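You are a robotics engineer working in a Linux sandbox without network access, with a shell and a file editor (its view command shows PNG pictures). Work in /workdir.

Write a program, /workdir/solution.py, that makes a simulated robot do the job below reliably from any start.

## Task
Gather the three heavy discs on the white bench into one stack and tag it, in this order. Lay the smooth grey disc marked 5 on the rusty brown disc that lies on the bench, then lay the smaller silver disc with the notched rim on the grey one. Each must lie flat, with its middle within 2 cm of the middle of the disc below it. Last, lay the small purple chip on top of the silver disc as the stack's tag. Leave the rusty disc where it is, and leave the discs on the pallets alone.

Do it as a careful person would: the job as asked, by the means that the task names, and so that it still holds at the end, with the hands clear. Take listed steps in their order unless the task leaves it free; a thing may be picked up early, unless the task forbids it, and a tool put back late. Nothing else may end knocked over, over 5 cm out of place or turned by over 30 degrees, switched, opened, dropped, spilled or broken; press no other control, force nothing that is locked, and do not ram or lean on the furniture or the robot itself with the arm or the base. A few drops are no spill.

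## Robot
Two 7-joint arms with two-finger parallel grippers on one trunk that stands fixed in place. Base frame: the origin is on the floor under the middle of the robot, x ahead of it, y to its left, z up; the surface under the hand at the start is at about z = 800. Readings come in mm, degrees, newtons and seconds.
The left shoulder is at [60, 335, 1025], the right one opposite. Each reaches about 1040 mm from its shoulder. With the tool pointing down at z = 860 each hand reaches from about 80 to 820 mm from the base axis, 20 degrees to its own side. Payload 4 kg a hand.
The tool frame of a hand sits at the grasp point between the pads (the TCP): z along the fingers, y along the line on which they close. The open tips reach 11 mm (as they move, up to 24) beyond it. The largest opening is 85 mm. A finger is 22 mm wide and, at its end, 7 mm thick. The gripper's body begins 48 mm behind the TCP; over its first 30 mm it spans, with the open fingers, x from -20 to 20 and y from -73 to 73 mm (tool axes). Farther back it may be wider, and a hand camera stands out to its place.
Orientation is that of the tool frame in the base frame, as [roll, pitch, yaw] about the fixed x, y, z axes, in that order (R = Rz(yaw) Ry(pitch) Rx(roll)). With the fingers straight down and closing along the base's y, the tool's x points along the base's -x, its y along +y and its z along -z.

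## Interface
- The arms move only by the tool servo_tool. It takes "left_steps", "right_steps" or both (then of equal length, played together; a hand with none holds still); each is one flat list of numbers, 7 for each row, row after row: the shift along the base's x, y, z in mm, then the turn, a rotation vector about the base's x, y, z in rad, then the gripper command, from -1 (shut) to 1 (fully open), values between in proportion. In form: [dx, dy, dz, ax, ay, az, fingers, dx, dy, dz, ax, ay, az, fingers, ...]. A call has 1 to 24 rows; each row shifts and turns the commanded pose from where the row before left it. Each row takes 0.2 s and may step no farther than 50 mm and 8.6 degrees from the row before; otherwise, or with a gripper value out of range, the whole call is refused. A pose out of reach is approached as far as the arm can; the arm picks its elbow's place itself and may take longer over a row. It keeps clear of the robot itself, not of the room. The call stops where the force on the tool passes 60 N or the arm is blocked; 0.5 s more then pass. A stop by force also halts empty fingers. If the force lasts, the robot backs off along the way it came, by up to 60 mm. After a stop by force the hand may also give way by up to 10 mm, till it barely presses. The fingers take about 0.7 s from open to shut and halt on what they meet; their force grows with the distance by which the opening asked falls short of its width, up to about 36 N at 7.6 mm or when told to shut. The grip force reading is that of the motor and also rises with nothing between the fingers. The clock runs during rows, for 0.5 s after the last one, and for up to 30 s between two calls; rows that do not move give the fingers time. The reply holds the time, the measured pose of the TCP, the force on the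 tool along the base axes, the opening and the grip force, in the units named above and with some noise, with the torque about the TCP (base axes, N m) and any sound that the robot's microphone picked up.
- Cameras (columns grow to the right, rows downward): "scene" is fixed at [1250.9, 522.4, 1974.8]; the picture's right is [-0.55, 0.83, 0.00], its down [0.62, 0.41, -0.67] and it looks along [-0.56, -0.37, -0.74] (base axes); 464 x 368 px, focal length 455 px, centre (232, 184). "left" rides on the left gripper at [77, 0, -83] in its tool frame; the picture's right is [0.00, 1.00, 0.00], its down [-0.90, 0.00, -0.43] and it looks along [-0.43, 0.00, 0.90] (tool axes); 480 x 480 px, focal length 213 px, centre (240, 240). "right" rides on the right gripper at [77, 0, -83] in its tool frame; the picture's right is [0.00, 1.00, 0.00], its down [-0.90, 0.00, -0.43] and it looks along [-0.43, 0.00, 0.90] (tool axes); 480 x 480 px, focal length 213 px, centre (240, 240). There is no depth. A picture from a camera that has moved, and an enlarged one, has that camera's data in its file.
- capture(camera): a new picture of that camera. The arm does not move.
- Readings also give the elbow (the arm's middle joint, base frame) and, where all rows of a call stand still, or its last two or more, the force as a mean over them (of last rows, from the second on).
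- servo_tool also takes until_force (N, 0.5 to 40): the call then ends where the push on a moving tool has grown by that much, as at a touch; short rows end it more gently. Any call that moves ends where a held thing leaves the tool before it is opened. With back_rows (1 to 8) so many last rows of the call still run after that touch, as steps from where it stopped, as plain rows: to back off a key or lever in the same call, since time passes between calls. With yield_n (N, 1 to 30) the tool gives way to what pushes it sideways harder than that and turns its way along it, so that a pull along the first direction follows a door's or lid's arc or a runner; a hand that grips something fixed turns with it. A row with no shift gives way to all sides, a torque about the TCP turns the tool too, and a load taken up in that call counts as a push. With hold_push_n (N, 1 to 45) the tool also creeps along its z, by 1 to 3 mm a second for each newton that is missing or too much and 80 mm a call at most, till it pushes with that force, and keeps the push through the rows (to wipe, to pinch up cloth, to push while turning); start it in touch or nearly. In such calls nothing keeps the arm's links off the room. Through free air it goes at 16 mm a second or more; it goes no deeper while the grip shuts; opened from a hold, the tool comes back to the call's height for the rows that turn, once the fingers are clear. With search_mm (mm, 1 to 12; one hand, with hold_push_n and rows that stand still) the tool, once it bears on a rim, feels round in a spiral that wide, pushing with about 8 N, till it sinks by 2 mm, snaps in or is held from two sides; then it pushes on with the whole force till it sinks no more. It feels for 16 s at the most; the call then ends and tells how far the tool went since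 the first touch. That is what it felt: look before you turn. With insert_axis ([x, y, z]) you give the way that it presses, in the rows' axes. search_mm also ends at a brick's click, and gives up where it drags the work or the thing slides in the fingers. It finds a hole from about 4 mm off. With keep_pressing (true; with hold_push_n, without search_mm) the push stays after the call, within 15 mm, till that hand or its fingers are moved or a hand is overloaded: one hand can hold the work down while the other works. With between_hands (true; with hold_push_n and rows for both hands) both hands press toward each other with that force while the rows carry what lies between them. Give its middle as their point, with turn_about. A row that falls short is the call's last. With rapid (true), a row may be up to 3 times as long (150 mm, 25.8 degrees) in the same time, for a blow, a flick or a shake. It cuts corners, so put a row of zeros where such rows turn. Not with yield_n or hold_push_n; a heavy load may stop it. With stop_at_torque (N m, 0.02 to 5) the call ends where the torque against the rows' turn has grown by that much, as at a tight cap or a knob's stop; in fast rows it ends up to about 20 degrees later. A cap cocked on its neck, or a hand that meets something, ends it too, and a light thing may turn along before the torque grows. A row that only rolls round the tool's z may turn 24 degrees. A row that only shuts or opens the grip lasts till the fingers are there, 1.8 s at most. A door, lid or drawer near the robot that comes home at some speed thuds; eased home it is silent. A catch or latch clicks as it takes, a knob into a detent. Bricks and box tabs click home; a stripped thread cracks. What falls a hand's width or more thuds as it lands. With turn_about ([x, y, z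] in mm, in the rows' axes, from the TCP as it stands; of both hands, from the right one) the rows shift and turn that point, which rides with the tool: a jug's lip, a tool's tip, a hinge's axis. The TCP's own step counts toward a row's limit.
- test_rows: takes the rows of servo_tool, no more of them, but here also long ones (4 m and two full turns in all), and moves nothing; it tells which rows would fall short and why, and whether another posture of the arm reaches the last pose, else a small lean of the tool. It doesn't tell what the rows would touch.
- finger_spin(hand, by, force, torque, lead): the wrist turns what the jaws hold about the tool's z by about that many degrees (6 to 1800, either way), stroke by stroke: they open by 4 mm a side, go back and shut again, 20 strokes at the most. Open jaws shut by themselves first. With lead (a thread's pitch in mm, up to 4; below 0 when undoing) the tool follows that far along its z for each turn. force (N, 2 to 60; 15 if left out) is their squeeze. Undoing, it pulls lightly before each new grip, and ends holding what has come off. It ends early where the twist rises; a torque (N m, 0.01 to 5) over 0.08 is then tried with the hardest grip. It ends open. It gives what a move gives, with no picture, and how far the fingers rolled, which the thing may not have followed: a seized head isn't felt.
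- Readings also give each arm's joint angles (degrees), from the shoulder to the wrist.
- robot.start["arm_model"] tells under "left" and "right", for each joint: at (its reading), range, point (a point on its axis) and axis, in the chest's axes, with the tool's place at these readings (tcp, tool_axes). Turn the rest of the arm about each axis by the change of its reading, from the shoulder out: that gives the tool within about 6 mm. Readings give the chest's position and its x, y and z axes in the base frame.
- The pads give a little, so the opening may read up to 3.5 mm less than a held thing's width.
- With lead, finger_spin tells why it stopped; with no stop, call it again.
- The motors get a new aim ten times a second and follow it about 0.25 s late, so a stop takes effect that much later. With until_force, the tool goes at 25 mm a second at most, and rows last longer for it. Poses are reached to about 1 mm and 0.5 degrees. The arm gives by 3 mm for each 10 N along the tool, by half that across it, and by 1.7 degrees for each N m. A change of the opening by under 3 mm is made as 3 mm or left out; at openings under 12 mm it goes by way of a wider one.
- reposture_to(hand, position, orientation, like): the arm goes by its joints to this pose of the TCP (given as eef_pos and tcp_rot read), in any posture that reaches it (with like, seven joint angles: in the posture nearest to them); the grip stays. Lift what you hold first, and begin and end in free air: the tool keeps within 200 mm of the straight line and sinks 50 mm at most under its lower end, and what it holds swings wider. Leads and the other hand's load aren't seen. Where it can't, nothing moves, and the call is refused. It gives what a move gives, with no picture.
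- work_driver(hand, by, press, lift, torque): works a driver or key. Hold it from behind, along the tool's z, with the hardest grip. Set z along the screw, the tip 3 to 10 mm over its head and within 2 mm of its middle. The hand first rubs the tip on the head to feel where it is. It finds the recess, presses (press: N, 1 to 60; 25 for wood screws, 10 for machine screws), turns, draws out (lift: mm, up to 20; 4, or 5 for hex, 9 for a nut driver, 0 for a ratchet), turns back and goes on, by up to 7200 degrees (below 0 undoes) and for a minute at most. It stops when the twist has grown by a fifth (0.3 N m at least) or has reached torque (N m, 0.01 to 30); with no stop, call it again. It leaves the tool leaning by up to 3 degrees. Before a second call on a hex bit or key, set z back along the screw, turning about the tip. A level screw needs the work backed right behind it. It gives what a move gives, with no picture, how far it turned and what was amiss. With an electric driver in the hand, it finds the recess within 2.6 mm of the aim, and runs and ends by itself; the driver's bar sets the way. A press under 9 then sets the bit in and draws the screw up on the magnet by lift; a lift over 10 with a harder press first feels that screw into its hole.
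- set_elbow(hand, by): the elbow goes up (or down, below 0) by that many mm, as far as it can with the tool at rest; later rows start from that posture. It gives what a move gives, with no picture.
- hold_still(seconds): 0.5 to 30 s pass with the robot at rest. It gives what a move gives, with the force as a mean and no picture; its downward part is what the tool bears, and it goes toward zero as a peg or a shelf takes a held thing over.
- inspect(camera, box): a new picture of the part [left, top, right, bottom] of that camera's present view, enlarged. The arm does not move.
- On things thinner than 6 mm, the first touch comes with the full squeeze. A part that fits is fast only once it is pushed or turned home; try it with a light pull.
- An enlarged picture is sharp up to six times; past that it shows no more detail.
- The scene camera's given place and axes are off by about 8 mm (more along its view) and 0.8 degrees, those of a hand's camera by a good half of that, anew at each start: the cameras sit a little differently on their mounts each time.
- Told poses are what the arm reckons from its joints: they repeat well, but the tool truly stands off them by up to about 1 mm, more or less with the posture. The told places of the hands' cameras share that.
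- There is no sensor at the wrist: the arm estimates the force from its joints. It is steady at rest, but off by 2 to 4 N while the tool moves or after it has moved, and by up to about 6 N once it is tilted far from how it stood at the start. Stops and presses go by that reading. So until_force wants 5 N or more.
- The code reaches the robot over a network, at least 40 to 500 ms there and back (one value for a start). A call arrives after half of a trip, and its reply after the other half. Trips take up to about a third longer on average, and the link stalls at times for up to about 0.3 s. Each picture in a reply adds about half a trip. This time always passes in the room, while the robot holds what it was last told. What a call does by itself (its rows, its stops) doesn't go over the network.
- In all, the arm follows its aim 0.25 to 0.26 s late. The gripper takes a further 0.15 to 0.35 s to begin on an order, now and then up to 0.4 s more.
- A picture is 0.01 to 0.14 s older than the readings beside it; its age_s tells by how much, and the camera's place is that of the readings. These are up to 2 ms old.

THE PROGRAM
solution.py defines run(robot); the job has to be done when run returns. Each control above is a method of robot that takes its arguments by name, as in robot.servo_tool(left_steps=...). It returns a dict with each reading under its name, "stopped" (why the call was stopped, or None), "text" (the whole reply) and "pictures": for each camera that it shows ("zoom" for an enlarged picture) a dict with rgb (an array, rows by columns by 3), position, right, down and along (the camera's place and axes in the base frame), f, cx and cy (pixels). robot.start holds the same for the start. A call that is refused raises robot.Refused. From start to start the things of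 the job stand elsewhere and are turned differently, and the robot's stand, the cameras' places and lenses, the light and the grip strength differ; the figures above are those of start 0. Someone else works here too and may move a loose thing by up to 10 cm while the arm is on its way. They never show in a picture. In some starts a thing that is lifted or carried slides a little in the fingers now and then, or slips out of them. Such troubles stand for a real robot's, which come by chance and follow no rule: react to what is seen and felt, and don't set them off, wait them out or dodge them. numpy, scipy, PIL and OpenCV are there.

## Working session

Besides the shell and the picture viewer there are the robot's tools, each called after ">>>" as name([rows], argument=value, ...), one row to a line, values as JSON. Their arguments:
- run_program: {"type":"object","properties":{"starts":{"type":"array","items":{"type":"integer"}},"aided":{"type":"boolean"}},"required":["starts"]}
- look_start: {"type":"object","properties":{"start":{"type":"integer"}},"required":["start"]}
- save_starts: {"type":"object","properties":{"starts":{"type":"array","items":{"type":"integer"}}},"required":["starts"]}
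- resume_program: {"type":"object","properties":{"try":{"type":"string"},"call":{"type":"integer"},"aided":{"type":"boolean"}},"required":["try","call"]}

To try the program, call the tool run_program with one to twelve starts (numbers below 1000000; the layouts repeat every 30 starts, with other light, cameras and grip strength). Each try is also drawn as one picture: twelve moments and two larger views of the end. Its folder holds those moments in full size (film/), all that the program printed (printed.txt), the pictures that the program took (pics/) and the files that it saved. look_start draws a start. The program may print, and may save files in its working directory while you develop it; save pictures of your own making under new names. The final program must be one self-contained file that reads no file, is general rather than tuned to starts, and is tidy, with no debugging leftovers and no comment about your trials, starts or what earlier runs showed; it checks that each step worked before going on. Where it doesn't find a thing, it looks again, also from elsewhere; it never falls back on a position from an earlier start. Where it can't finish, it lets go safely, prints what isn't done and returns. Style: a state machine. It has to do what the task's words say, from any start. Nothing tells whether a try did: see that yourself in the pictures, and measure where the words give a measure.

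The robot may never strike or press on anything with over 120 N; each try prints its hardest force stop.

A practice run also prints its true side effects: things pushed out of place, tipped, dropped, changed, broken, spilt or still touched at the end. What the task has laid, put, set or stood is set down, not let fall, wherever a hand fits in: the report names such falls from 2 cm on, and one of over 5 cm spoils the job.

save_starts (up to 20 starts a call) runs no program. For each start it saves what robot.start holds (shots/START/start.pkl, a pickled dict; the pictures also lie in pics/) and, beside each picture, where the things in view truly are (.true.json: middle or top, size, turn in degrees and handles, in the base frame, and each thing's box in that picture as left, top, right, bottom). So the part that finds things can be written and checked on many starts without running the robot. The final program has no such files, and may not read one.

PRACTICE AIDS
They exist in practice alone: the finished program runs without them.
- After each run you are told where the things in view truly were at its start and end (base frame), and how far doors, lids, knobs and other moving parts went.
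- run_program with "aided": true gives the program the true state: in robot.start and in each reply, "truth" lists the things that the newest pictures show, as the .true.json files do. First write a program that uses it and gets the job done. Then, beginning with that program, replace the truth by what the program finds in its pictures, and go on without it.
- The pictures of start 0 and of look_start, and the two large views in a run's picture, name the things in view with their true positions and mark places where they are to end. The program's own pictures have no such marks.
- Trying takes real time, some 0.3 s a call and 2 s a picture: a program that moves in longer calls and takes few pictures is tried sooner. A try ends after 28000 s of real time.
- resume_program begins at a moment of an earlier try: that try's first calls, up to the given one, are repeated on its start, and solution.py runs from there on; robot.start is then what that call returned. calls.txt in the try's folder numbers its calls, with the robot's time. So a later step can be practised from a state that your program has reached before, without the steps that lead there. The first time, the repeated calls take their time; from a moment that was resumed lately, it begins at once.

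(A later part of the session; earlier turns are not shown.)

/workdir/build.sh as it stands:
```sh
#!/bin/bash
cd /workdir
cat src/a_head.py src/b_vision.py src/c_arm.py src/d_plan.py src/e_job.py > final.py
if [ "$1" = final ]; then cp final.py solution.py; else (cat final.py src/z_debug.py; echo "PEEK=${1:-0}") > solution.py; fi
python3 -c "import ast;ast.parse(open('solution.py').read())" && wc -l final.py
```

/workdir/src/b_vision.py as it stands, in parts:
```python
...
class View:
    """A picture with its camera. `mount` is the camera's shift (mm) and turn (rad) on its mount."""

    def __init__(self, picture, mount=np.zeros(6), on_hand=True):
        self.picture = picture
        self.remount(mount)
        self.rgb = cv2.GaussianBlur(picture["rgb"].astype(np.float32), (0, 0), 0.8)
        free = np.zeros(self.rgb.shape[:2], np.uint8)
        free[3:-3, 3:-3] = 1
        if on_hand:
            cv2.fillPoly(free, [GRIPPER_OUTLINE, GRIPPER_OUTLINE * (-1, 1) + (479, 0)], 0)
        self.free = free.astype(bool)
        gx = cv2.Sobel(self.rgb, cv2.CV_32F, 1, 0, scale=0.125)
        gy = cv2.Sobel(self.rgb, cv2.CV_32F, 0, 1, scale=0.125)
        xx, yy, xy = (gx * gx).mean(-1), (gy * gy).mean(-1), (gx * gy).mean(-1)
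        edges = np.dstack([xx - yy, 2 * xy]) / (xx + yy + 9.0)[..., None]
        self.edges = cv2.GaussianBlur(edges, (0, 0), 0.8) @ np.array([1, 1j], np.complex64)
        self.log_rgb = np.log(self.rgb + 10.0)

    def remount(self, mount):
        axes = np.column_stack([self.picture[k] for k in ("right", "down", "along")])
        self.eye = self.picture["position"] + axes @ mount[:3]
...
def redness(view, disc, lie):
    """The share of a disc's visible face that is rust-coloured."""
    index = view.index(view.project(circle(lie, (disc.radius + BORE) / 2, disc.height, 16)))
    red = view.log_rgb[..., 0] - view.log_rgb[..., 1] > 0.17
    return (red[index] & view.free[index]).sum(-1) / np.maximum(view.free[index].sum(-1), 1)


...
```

```bash
cd /workdir; python3 - <<'E'
p='src/b_vision.py'; s=open(p).read()
s=s.replace('''        self.log_rgb = np.log(self.rgb + 10.0)
''','''        self.log_rgb = np.log(self.rgb + 10.0)
        warmth = self.log_rgb[..., 0] - self.log_rgb[..., 1]
        self.rust = self.free & (warmth - np.median(warmth[self.free]) > 0.16)
''')
s=s.replace('''    red = view.log_rgb[..., 0] - view.log_rgb[..., 1] > 0.17
    return (red[index] & view.free[index]).sum(-1) /''','''    return view.rust[index].sum(-1) /''')
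s=s.replace('''    """A picture with its camera. `mount` is the camera's shift (mm) and turn (rad) on its mount."""

    def __init__(self, picture, mount=np.zeros(6), on_hand=True):''','''    """A hand's picture with its camera. `mount` is the camera's shift (mm) and turn (rad) on its mount."""

    def __init__(self, picture, mount=np.zeros(6)):''')
s=s.replace('''        if on_hand:
            cv2.fillPoly(''','''        cv2.fillPoly(''')
open(p,'w').write(s)
E
./build.sh final; ls shots | wc -l; ls shots | tr '\n' ' '
```

```text
1130 final.py
30
0 1 10 11 12 13 14 15 16 17 18 19 2 20 21 22 23 24 25 26 27 28 29 3 4 5 6 7 8 9 
```

>>> save_starts(starts=[500000,500001,500002,500003,500004,500005,500006,500007,500008,500009,500010,500011,500012,500013,500014,500015,500016,500017,500018,500019])

```text
shots/500000: start.pkl, pics/000_scene.true.json, pics/000_right.true.json, pics/000_left.true.json
shots/500001: start.pkl, pics/000_scene.true.json, pics/000_right.true.json, pics/000_left.true.json
shots/500002: start.pkl, pics/000_scene.true.json, pics/000_right.true.json, pics/000_left.true.json
shots/500003: start.pkl, pics/000_scene.true.json, pics/000_right.true.json, pics/000_left.true.json
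shots/500004: start.pkl, pics/000_scene.true.json, pics/000_right.true.json, pics/000_left.true.json
shots/500005: start.pkl, pics/000_scene.true.json, pics/000_right.true.json, pics/000_left.true.json
shots/500006: start.pkl, pics/000_scene.true.json, pics/000_right.true.json, pics/000_left.true.json
shots/500007: start.pkl, pics/000_scene.true.json, pics/000_right.true.json, pics/000_left.true.json
shots/500008: start.pkl, pics/000_scene.true.json, pics/000_right.true.json, pics/000_left.true.json
shots/500009: start.pkl, pics/000_scene.true.json, pics/000_right.true.json, pics/000_left.true.json
shots/500010: start.pkl, pics/000_scene.true.json, pics/000_right.true.json, pics/000_left.true.json
shots/500011: start.pkl, pics/000_scene.true.json, pics/000_right.true.json, pics/000_left.true.json
shots/500012: start.pkl, pics/000_scene.true.json, pics/000_right.true.json, pics/000_left.true.json
shots/500013: start.pkl, pics/000_scene.true.json, pics/000_right.true.json, pics/000_left.true.json
shots/500014: start.pkl, pics/000_scene.true.json, pics/000_right.true.json, pics/000_left.true.json
shots/500015: start.pkl, pics/000_scene.true.json, pics/000_right.true.json, pics/000_left.true.json
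shots/500016: start.pkl, pics/000_scene.true.json, pics/000_right.true.json, pics/000_left.true.json
shots/500017: start.pkl, pics/000_scene.true.json, pics/000_right.true.json, pics/000_left.true.json
shots/500018: start.pkl, pics/000_scene.true.json, pics/000_right.true.json, pics/000_left.true.json
shots/500019: start.pkl, pics/000_scene.true.json, pics/000_right.true.json, pics/000_left.true.json
```

```bash
cd /workdir && ls && wc -l solution.py src/*.py && diff cand_029.py solution.py
```

```text
a.txt
b.txt
build.sh
cand_029.py
col.py
ev.py
exp1.py
feas.py
feas2.py
final.py
kin.py
last.sh
ld.py
lib0.py
lib1.py
mc.py
mc.txt
mk_drop.py
mont.py
pics
pv.py
runs
shots
slips.py
sm.py
solution.py
src
src_bak_021
st0.py
st1.py
start0
top.py
tp.py
tv.py
tv2.pkl
tv2.py
vv.py
  1130 solution.py
   100 src/a_head.py
   257 src/b_vision.py
   154 src/c_arm.py
   252 src/d_plan.py
   367 src/e_job.py
    71 src/z_debug.py
  2331 total
112c112
<     """A picture with its camera. `mount` is the camera's shift (mm) and turn (rad) on its mount."""
---
>     """A hand's picture with its camera. `mount` is the camera's shift (mm) and turn (rad) on its mount."""
114c114
<     def __init__(self, picture, mount=np.zeros(6), on_hand=True):
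---
>     def __init__(self, picture, mount=np.zeros(6)):
120,121c120
<         if on_hand:
<             cv2.fillPoly(free, [GRIPPER_OUTLINE, GRIPPER_OUTLINE * (-1, 1) + (479, 0)], 0)
---
>         cv2.fillPoly(free, [GRIPPER_OUTLINE, GRIPPER_OUTLINE * (-1, 1) + (479, 0)], 0)
128a128,129
>         warmth = self.log_rgb[..., 0] - self.log_rgb[..., 1]
>         self.rust = self.free & (warmth - np.median(warmth[self.free]) > 0.16)
185,186c186
<     red = view.log_rgb[..., 0] - view.log_rgb[..., 1] > 0.17
<     return (red[index] & view.free[index]).sum(-1) / np.maximum(view.free[index].sum(-1), 1)
---
>     return view.rust[index].sum(-1) / np.maximum(view.free[index].sum(-1), 1)
```

```bash
cd /workdir && sed -n 1,560p solution.py
```

```text
"""Stack the grey and the silver disc on the rusty one and tag the stack with the purple chip.

The discs are wider than the jaws and too heavy for an outstretched arm, so each is pinched by
its ring wall (one finger in the bore, one on the rim) and always rests on something: it is
dragged beside the stack, its leading edge is lifted onto the stack, and then its trailing edge
is lifted and it is slid to the middle. The hand cameras check the outcome of every step, and
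the next step is chosen from what they show. Lengths are in mm, angles in degrees.
"""
from collections import Counter, namedtuple
from contextlib import suppress
from itertools import product

import cv2
import numpy as np
from scipy.ndimage import map_coordinates
from scipy.optimize import least_squares
from scipy.sparse.csgraph import dijkstra
from scipy.spatial.transform import Rotation

Disc = namedtuple("Disc", "name radius height weight notch_depth")
RUSTY = Disc("rusty disc", 94.5, 18.0, 36.0, 0.0)
GREY = Disc("grey disc", 96.5, 18.0, 37.0, 0.0)
SILVER = Disc("silver disc", 87.0, 16.0, 27.0, 2.8)
ORDER = (RUSTY, GREY, SILVER)
BORE = 28.0
NOTCHES = 24
CHIP = (50.0, 40.0, 3.0)

BENCH_Z = 800.0
BENCH_DEPTH = 400.0
UP = np.array([0.0, 0.0, 1.0])
FINGERS_DOWN = np.diag([-1.0, 1.0, -1.0])


# ---------------------------------------------------------------- geometry

def norm(vectors):
    return np.linalg.norm(vectors, axis=-1)


def heading(angle):
    """Level unit vectors (x, y) at the given angles from the base's x."""
    angle = np.radians(angle)
    return np.stack([np.cos(angle), np.sin(angle)], axis=-1)


def bearing(vector):
    return np.degrees(np.arctan2(vector[..., 1], vector[..., 0]))


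def wrap(angle):
    return (angle + 180.0) % 360.0 - 180.0


def at_height(xy, z):
    xy = np.asarray(xy, float)
    return np.concatenate([xy, np.broadcast_to(z, xy.shape[:-1])[..., None]], axis=-1)


def yawed(angle):
    return Rotation.from_euler("z", angle, degrees=True).as_matrix()


def tipped(toward, tilt):
    """The rotations that raise the side facing `toward` by `tilt`."""
    axis = at_height(heading(np.asarray(toward) - 90.0), 0.0)
    return Rotation.from_rotvec(axis * np.radians(np.asarray(tilt, float))[..., None]).as_matrix()


def distance_to_segment(point, start, end):
    span = end - start
    share = np.sum((point - start) * span, -1) / np.maximum(np.sum(span * span, -1), 1e-9)
    return norm(start + np.clip(share, 0, 1)[..., None] * span - point)


# The top of a stack: its middle, its radius and its height over the bench.
Stack = namedtuple("Stack", "xy radius height")

# How a disc lies: the middle of its underside, and its turn from lying flat.
Lie = namedtuple("Lie", "base turn")


def resting(disc, xy, stack):
    """How a disc lies at xy (one place or many): on the bench, leaning on the stack or on it."""
    xy = np.asarray(xy, float)
    tilt = rise = toward = np.zeros(xy.shape[:-1])
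    if stack is not None:
        beyond = norm(stack.xy - xy) - stack.radius
        toward = bearing(stack.xy - xy)
        for _ in range(4):
            tilt = np.arctan2(stack.height, np.maximum(beyond, 0) + disc.radius * np.cos(tilt))
        tilt = np.where((beyond > 0) & (beyond < disc.radius - 4.0), tilt, 0.0)
        rise = np.where(beyond <= 0, stack.height, disc.radius * np.sin(tilt))
    return Lie(at_height(xy, BENCH_Z + rise), tipped(toward, np.degrees(tilt)))


def circle(lie, radius, level, count):
    """Points of a circle about a disc's axis, `level` over its underside."""
    local = at_height(np.asarray(radius)[..., None] * heading(np.arange(count) * 360.0 / count), level)
    return lie.base[..., None, :] + local @ np.swapaxes(lie.turn, -1, -2)


# ---------------------------------------------------------------- vision

# The part of a hand's picture that the open gripper can cover (left half, mirrored).
GRIPPER_OUTLINE = np.array([(0, 330), (75, 315), (125, 258), (172, 258), (174, 310), (162, 362),
                            (240, 368), (240, 480), (0, 480)])
LEAST_MATCH, SURE_MATCH = 0.42, 0.6


class View:
    """A hand's picture with its camera. `mount` is the camera's shift (mm) and turn (rad) on its mount."""

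    def __init__(self, picture, mount=np.zeros(6)):
        self.picture = picture
        self.remount(mount)
        self.rgb = cv2.GaussianBlur(picture["rgb"].astype(np.float32), (0, 0), 0.8)
        free = np.zeros(self.rgb.shape[:2], np.uint8)
        free[3:-3, 3:-3] = 1
        cv2.fillPoly(free, [GRIPPER_OUTLINE, GRIPPER_OUTLINE * (-1, 1) + (479, 0)], 0)
        self.free = free.astype(bool)
        gx = cv2.Sobel(self.rgb, cv2.CV_32F, 1, 0, scale=0.125)
        gy = cv2.Sobel(self.rgb, cv2.CV_32F, 0, 1, scale=0.125)
        xx, yy, xy = (gx * gx).mean(-1), (gy * gy).mean(-1), (gx * gy).mean(-1)
        edges = np.dstack([xx - yy, 2 * xy]) / (xx + yy + 9.0)[..., None]
        self.edges = cv2.GaussianBlur(edges, (0, 0), 0.8) @ np.array([1, 1j], np.complex64)
        self.log_rgb = np.log(self.rgb + 10.0)
        warmth = self.log_rgb[..., 0] - self.log_rgb[..., 1]
        self.rust = self.free & (warmth - np.median(warmth[self.free]) > 0.16)

    def remount(self, mount):
        axes = np.column_stack([self.picture[k] for k in ("right", "down", "along")])
        self.eye = self.picture["position"] + axes @ mount[:3]
        self.axes = axes @ Rotation.from_rotvec(mount[3:]).as_matrix()

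    def project(self, points):
        """Pixels of points, as column + 1j * row."""
        local = (points - self.eye) @ self.axes
        scale = self.picture["f"] / np.maximum(local[..., 2], 1.0)
        return (local[..., 0] * scale + self.picture["cx"] - 0.5
                + 1j * (local[..., 1] * scale + self.picture["cy"] - 0.5))

    def onto_plane(self, pixels, point, normal):
        rays = np.stack([pixels.real + 0.5 - self.picture["cx"],
                         pixels.imag + 0.5 - self.picture["cy"],
                         np.full(pixels.shape, self.picture["f"])], axis=-1) @ self.axes.T
        return self.eye + rays * ((point - self.eye) @ normal / (rays @ normal))[..., None]

    def index(self, pixels):
        rows, columns = self.free.shape
        return (np.clip(np.rint(pixels.imag), 0, rows - 1).astype(int),
                np.clip(np.rint(pixels.real), 0, columns - 1).astype(int))

    def sample(self, image, points):
        """The colours of an image of this view at points, and which of the points are in sight."""
        pixels = self.project(points)
        where = [pixels.imag, pixels.real]
        colours = [map_coordinates(image[..., k], where, order=1, mode="nearest") for k in range(3)]
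        return np.stack(colours, axis=-1), self.free[self.index(pixels)]

    def edge_support(self, ring):
        """For each point of closed curves, how well an edge runs along there, and if it is in sight."""
        pixels = self.project(ring)
        tangent = np.roll(pixels, -1, -1) - np.roll(pixels, 1, -1)
        across = -(tangent / np.maximum(np.abs(tangent), 1e-6)) ** 2
        index = self.index(pixels)
        return (self.edges[index] * across.conj()).real * self.free[index], self.free[index]


def best_of(sightings):
    return max(filter(None, sightings), key=lambda sighting: sighting.score, default=None)


def grid(xs, ys):
    return np.stack(np.meshgrid(xs, ys, indexing="ij"), axis=-1)


def grid_around(xy, span, step):
    offsets = np.arange(-span, span + step / 2, step)
    return (xy + grid(offsets, offsets)).reshape(-1, 2)


def redness(view, disc, lie):
    """The share of a disc's visible face that is rust-coloured."""
    index = view.index(view.project(circle(lie, (disc.radius + BORE) / 2, disc.height, 16)))
    return view.rust[index].sum(-1) / np.maximum(view.free[index].sum(-1), 1)


def edge_radii(disc):
    """The mean radii at which the top edges of a disc's rim and bore show."""
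    return np.array([disc.radius - disc.notch_depth / 2, BORE]) - 0.6


def disc_scores(view, disc, places, stack, notch_phase=None):
    """How well the picture shows the disc's rim, bore and colour at each of the places (0 to 1)."""
    lie = resting(disc, places, stack)
    rim, bore = edge_radii(disc)
    if notch_phase is None:
        rim = np.full(50, rim)
    else:
        rim = rim + disc.notch_depth / 2 * np.cos(2 * np.pi * (np.arange(6 * NOTCHES) / 6 + notch_phase))
    score = 0.0
    for radii, weight in ((rim, 0.6), (np.full(24, bore), 0.4)):
        support, seen = view.edge_support(circle(lie, radii, disc.height, len(radii)))
        score = score + weight * support.sum(-1) / np.maximum(seen.sum(-1), 0.7 * len(radii))
    red = redness(view, disc, lie)
    return score * np.clip(1.6 * (red if disc is RUSTY else 1 - red), 0, 1)


def match_near(view, disc, xy, stack):
    """The best match of the disc within a few mm of xy: (score, middle)."""
    places = grid_around(xy, 6.0, 1.0)
    phases = np.arange(6) / 6 if disc.notch_depth else [None]
    scores = np.max([disc_scores(view, disc, places, stack, phase) for phase in phases], axis=0)
    return scores.max(), places[scores.argmax()]


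def edge_pixels(view, lie, radius, level, window):
    """Pixels of the strongest edge within `window` of a circle."""
    count = 100 if radius > 2 * BORE else 48
    offsets = np.arange(-window - 0.5, window + 0.6, 0.5)
    rings = np.stack([circle(lie, radius + offset, level, count) for offset in offsets], axis=1)
    colours, seen = view.sample(view.rgb, rings)
    change = norm(colours[:, 2:] - colours[:, :-2])
    peak = change.argmax(1)
    good = seen.all(1) & (change.max(1) > 4.0) & (peak > 0) & (peak < change.shape[1] - 1)
    return view.project(rings[np.arange(count), peak + 1][good])


def radial_errors(view, edges, lie, radii, level):
    """How far the pixels of rim and bore lie from the circles they should be on."""
    normal = lie.turn[:, 2]
    middle = lie.base + level * normal
    return np.concatenate([norm(view.onto_plane(pixels, middle, normal) - middle) - radius
                           for pixels, radius in zip(edges, radii)])


def refine_disc(view, disc, xy, stack):
    """Fit the top edges of rim and bore. Returns the middle and the pixels of the two edges."""
    lie = resting(disc, xy, stack)

    def circles(guess):
        return Lie(lie.base + at_height(guess[:2], 0.0), lie.turn), edge_radii(disc) + guess[2:]

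    fit = np.zeros(4)
    for window in (5.0, 3.5):
        moved, radii = circles(fit)
        edges = [edge_pixels(view, moved, radius, disc.height, window) for radius in radii]
        fit = least_squares(
            lambda guess: np.append(radial_errors(view, edges, *circles(guess), disc.height), 0.3 * guess),
            fit, loss="soft_l1", f_scale=0.7).x
    return xy + fit[:2], edges


def rival_score(view, disc, xy, stack):
    """How well the picture is explained by the other of the two steel discs in the place of this one.

    The grey disc's edges show in part even under the silver one, so it must match clearly better there.
    """
    if disc is not RUSTY and resting(disc, xy, stack).base[2] == BENCH_Z:
        return match_near(view, SILVER if disc is GREY else GREY, xy, None)[0]
    if disc is SILVER and norm(xy - stack.xy) < disc.radius - BORE:
        return match_near(view, GREY, stack.xy, stack._replace(height=RUSTY.height))[0] - 0.15
    return 0.0


# A disc in a picture: how well it matches, its middle, what it rests on, and the pixels of its rim and bore.
Sighting = namedtuple("Sighting", "score xy support edges")


def find_disc(view, disc, places, supports, expected=None):
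    """The best sighting of the disc among the places and supports, or None. The expected place is preferred."""
    matches = []
    for stack in supports:
        scores = disc_scores(view, disc, places, stack)
        peaks = [] if expected is None else [expected]
        for _ in range(4):
            peaks.append(places[scores.argmax()])
            scores[norm(places - peaks[-1]) < 20.0] = 0.0
        for peak in peaks:
            score, xy = match_near(view, disc, peak, stack)
            if score > LEAST_MATCH and score > rival_score(view, disc, xy, stack):
                bonus = 0.1 * (expected is not None and norm(xy - expected) < 15.0)
                matches.append(Sighting(score + bonus, xy, stack, None))
    best = best_of(matches)
    if best is None:
        return None
    xy, edges = refine_disc(view, disc, best.xy, best.support)
    return best._replace(xy=xy, edges=edges)


def fit_mount(views, sightings, disc):
    """The camera's error on its mount under which sightings of a disc on the bench agree, and their scatter."""
    xy = np.mean([sighting.xy for sighting in sightings], axis=0)

    def misses(guess):
        lie = resting(disc, xy + guess[6:8], None)
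        for view in views:
            view.remount(guess[:6])
        return np.concatenate([radial_errors(view, sighting.edges, lie, edge_radii(disc) + guess[8:], disc.height)
                               for view, sighting in zip(views, sightings)])

    spread = np.array([5.0, 5.0, 7.0, 0.008, 0.008, 0.008, 20.0, 20.0, 0.3, 0.5])
    fit = least_squares(lambda guess: np.append(misses(guess), 1.5 * guess / spread),
                        np.zeros(10), x_scale=spread, loss="soft_l1").x
    return fit[:6], np.percentile(np.abs(misses(fit)), 70)


def find_bench_edge(views):
    """The x of the bench's near edge: the long straight step from the floor up to the bright top."""
    xs, ys = np.arange(250.0, 600.0, 2.0), np.arange(-450.0, 451.0, 10.0)
    steps = []
    for view in views:
        colours, seen = view.sample(view.log_rgb, at_height(grid(xs, ys), BENCH_Z))
        step = colours[6:, :, 2] - colours[:-6, :, 2]
        steps.append(np.ma.masked_array(step, ~(seen[6:] & seen[:-6])))
    profile = np.ma.median(np.ma.hstack(steps), axis=1).filled(0.0)
    profile = np.convolve(profile, np.ones(5) / 5, "same")
    return xs[3 + profile.argmax()] if profile.max() > 0.04 else None


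def violet_map(view, xs, ys, z):
    """How violet the picture is (0 to 1) over a grid on the level z."""
    colours, seen = view.sample(view.rgb, at_height(grid(xs, ys), z))
    cast = np.median((view.rgb / (view.rgb[..., 1:2] + 1.0))[view.free], axis=0)
    red, _, blue = np.moveaxis(colours - cast * colours[..., 1:2], -1, 0)
    return (seen * np.clip(np.minimum(blue - 8.0, 2.0 * red + 20.0) / 20.0, 0, 1)).astype(np.float32)


def find_upright_chip(views, xy):
    """Where around xy the views agree on something violet at half a standing chip's height, or None."""
    xs, ys = xy[:, None] + np.arange(-200.0, 200.0, 2.0)
    votes = cv2.GaussianBlur(sum(violet_map(view, xs, ys, BENCH_Z + CHIP[1] / 2) for view in views), (0, 0), 3.0)
    i, j = np.unravel_index(votes.argmax(), votes.shape)
    return np.array([xs[i], ys[j]]) if votes[i, j] > 0.5 else None


# The chip lying flat in a picture: how well it matches, its middle, the level it lies on and its heading.
Chip = namedtuple("Chip", "score xy z yaw")


def find_chip(view, xs, ys, z):
    """What looks most like a violet rectangle of the chip's size on the level z, over the grid."""
    step = xs[1] - xs[0]
    violet = violet_map(view, xs, ys, z + CHIP[2])
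    offsets = np.arange(-np.ceil(45 / step), np.ceil(45 / step) + 1) * step
    matches = []
    for yaw in np.arange(0.0, 180.0, 3.0 * step):
        local = np.abs(grid(offsets, offsets) @ np.column_stack([heading(yaw), heading(yaw + 90)]))
        outside = (local - np.array(CHIP[:2]) / 2).max(-1)
        inner = np.clip(0.5 - outside / step, 0, 1)
        border = (outside < 10.0) * (1 - inner)
        match = cv2.filter2D(violet, -1, inner / inner.sum() - border / border.sum(),
                             borderType=cv2.BORDER_CONSTANT)
        i, j = np.unravel_index(match.argmax(), match.shape)
        matches.append(Chip(match[i, j], np.array([xs[i], ys[j]]), z, yaw))
    return best_of(matches)


# ---------------------------------------------------------------- arms

Pose = namedtuple("Pose", "xyz turn")

UPPER_ARM, FOREARM, WRIST_TO_TCP = 421.0, 314.0, 310.0
SWIVEL = 70.0
OPEN = 85.0
HOVER = 95.0


class Setback(Exception):
    """A step did not come out as it should."""


def shifted(pose, by):
    return Pose(pose.xyz + by, pose.turn)


def backed_off(pose, by):
    return shifted(pose, -by * pose.turn[:, 2])


def tip_reach(gap):
    """How far the finger tips reach beyond the TCP at an opening."""
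    return np.interp(gap, [0.0, 40.0, 61.5, 70.5, 85.0], [23.7, 22.0, 18.2, 15.9, 10.8])


class Arm:
    """One arm with its gripper and camera. `aim` is the commanded pose, `pose` the measured one."""

    def __init__(self, robot, side):
        self.robot, self.side = robot, side
        self.outward = 1.0 if side == "left" else -1.0
        self.shoulder = np.array([60.0, 335.0 * self.outward, 1025.0])
        self.rest = Pose(np.array([440.0, 480.0 * self.outward, 1100.0]),
                         yawed(25.0 * self.outward) @ FINGERS_DOWN)
        self.mount = np.zeros(6)
        self.calibrated = False
        self.fingers = 1.0
        self.gripping = False
        self.note(robot.start)

    def note(self, reply):
        self.pose = Pose(np.array(reply[self.side + "_eef_pos"]),
                         Rotation.from_euler("xyz", reply[self.side + "_tcp_rot"], degrees=True).as_matrix())
        self.force = np.array(reply[self.side + "_ft_force"])
        self.elbow = np.array(reply[self.side + "_elbow"])
        self.gap = reply[self.side + "_finger_gap"]
        if reply["stopped"] or not self.gripping:
            self.aim = self.pose
        return reply["stopped"]

    def look(self):
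        return View(self.robot.capture(camera=self.side)["pictures"][self.side], self.mount)

    def play(self, rows, **options):
        steps = [float(value) for row in rows for value in (*row, self.fingers)]
        return self.note(self.robot.servo_tool(**{self.side + "_steps": steps}, **options))

    def coordinates(self, pose):
        """A pose as position, yaw (unwound as the last joint allows) and lean, to interpolate."""
        yaw = wrap(bearing(pose.turn[:, 1]) - 90.0 - 100.0 * self.outward) + 100.0 * self.outward
        lean = Rotation.from_matrix(pose.turn @ (yawed(yaw) @ FINGERS_DOWN).T).as_rotvec(degrees=True)
        return np.array([*pose.xyz, yaw, *lean])

    def move(self, *poses, stride=45.0, **options):
        """Go through the poses, `stride` mm a row. Returns why the move was stopped, or None."""
        rows = []
        for pose in poses:
            start, end = self.coordinates(self.aim), self.coordinates(pose)
            span = end - start
            count = int(max(norm(span[:3]), 5.5 * (abs(span[3]) + norm(span[4:]))) / stride) + 1
            for values in np.linspace(start, end, count + 1)[1:]:
                lean = Rotation.from_rotvec(values[4:], degrees=True).as_matrix()
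                step = Pose(values[:3], lean @ yawed(values[3]) @ FINGERS_DOWN)
                turn = Rotation.from_matrix(step.turn @ self.aim.turn.T).as_rotvec()
                rows.append([*(step.xyz - self.aim.xyz), *turn])
                self.aim = step
        rows.append(np.zeros(6))
        for first in range(0, len(rows), 24):
            stopped = self.play(rows[first:first + 24], **options)
            if stopped:
                return stopped
        return None

    def travel(self, pose, stride=45.0):
        """Go to a pose through free air, and be sure to have arrived."""
        for _ in range(3):
            self.move(pose, stride=stride)
            if norm(self.pose.xyz - pose.xyz) < 6.0:
                return
        raise Setback(f"the {self.side} hand did not get where it was sent")

    def set_fingers(self, gap):
        self.fingers = 2.0 * gap / OPEN - 1.0
        self.play(np.zeros((3, 6)))
        self.gripping = gap == 0.0

    def let_go(self):
        """Open the fingers on whatever is between them, back straight off and open them fully."""
        if self.gap > 10.0:
            self.set_fingers(min(self.gap + 15.0, OPEN))
        self.gripping = False
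        self.travel(backed_off(self.pose, HOVER), stride=25.0)
        self.set_fingers(OPEN)

    def touch_down(self, pose):
        """Lower the hand until it touches near the pose. Returns how much higher that was, or None."""
        self.move(shifted(pose, 8.0 * UP), stride=20.0)
        if self.move(shifted(pose, -8.0 * UP), stride=2.0, until_force=6.0):
            return self.pose.xyz[2] - pose.xyz[2]
        return None

    def unfold(self):
        """Take the resting pose with the elbow outward, whatever the arm's present posture."""
        angles = Rotation.from_matrix(self.rest.turn).as_euler("xyz", degrees=True)
        self.note(self.robot.reposture_to(hand=self.side, position=self.rest.xyz.tolist(),
                                          orientation=angles.tolist(), like=[-75, 18, -65, 88, 16, 83, 158]))

    def elbow_for(self, pose):
        """Wrist and elbow (from the shoulder) for tool poses, with the elbow swung outward."""
        wrist = pose.xyz - WRIST_TO_TCP * pose.turn[..., 2] - self.shoulder
        length = norm(wrist)[..., None]
        along = wrist / length
        aside = np.cross(UP, along) / norm(np.cross(UP, along))[..., None]
        cosine = np.clip((UPPER_ARM ** 2 + length ** 2 - FOREARM ** 2) / (2 * UPPER_ARM * length), -1, 1)
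        up, out = heading(SWIVEL)
        bend = up * np.cross(along, aside) + out * self.outward * aside
        return wrist, UPPER_ARM * (cosine * along + np.sqrt(1 - cosine ** 2) * bend)

    def swing_elbow_out(self):
        """With the elbow out to the side, the shoulder has more strength to spare."""
        for _ in range(4):
            drop = self.shoulder[2] + self.elbow_for(self.pose)[1][2] - self.elbow[2]
            if drop > -12.0:
                break
            self.note(self.robot.set_elbow(hand=self.side, by=float(drop)))

    def strain(self, pose, pull=np.zeros(3)):
        """The shoulder's torque (N m) at tool poses where the hand exerts `pull`; inf out of reach."""
        wrist, elbow = self.elbow_for(pose)
        weights = np.cross(1.98 * elbow + 2.99 * wrist + 313.0 * pose.turn[..., 2], -9.81 * UP)
        axis = np.cross(UP, elbow)
        torque = np.sum((weights - np.cross(pose.xyz - self.shoulder, pull)) * axis, -1) / norm(axis)
        within = (norm(wrist) < UPPER_ARM + FOREARM - 15.0) & (norm(wrist[..., :2]) > 200.0)
        return np.where(within, torque / 1000.0, np.inf)

    def tool_turn(self, closing, lean, places):
        """Fingers down, closing along a heading and leaning to its left, as the wrist allows at places."""
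        azimuth = np.max(self.outward * bearing(places[..., :2] - self.shoulder[:2]))
        twist = (self.outward * (closing - 90.0) - azimuth + 5.0) % 360.0
        return tipped(closing + 90.0, lean) @ yawed(closing - 90.0 + 180.0 * (twist >= 180.0)) @ FINGERS_DOWN


# ---------------------------------------------------------------- planning

FRICTION = 0.4
GIVE = np.array([0.2, 0.2, 0.27])
LAG = 0.12
OVERLAP = 28.0
FINGER_WIDTH = 22.0
BORE_FLAT = np.sqrt(BORE ** 2 - (FINGER_WIDTH / 2) ** 2)
EASY_STRAIN, HIGH_STRAIN, MOST_STRAIN = 29.0, 35.0, 37.0
STATIONS = 20

# The lies that a disc is taken through, and the force (N) that the hand exerts on it at each.
Course = namedtuple("Course", "lies pulls")

# A grip, how many lies of a course it can go through, and how ill it suits that course.
Plan = namedtuple("Plan", "grip count cost")


def cheapest(plans):
    return min(plans, key=lambda plan: plan.cost, default=None)


def grip_radius(disc):
    return (disc.radius + BORE_FLAT) / 2 - 1.0


def wall(disc):
    return disc.radius - BORE_FLAT


class Grip:
    """A pinch of a disc's wall on the side with a given heading, with the tips over its underside."""

    def __init__(self, arm, disc, side, lean, lies):
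        self.arm, self.disc, self.side = arm, disc, side
        middle = grip_radius(disc) * heading(side)
        self.turn = arm.tool_turn(side, lean, lies.base[:, :2] + middle)
        along = self.turn[:, 2]
        tips = 1.5 + 7.0 * norm(lies.turn[0, :2, 2]) + FINGER_WIDTH / 2 * norm(along[:2])
        contact = (tips + disc.height) / 2
        self.offset = at_height(middle, contact) - along * (tip_reach(wall(disc)) + (contact - tips) / along[2])

    def pose(self, lie):
        return Pose(lie.base + lie.turn @ self.offset, lie.turn @ self.turn)

    def disc_middle(self):
        return (self.arm.pose.xyz - self.arm.pose.turn @ self.turn.T @ self.offset)[:2]
```

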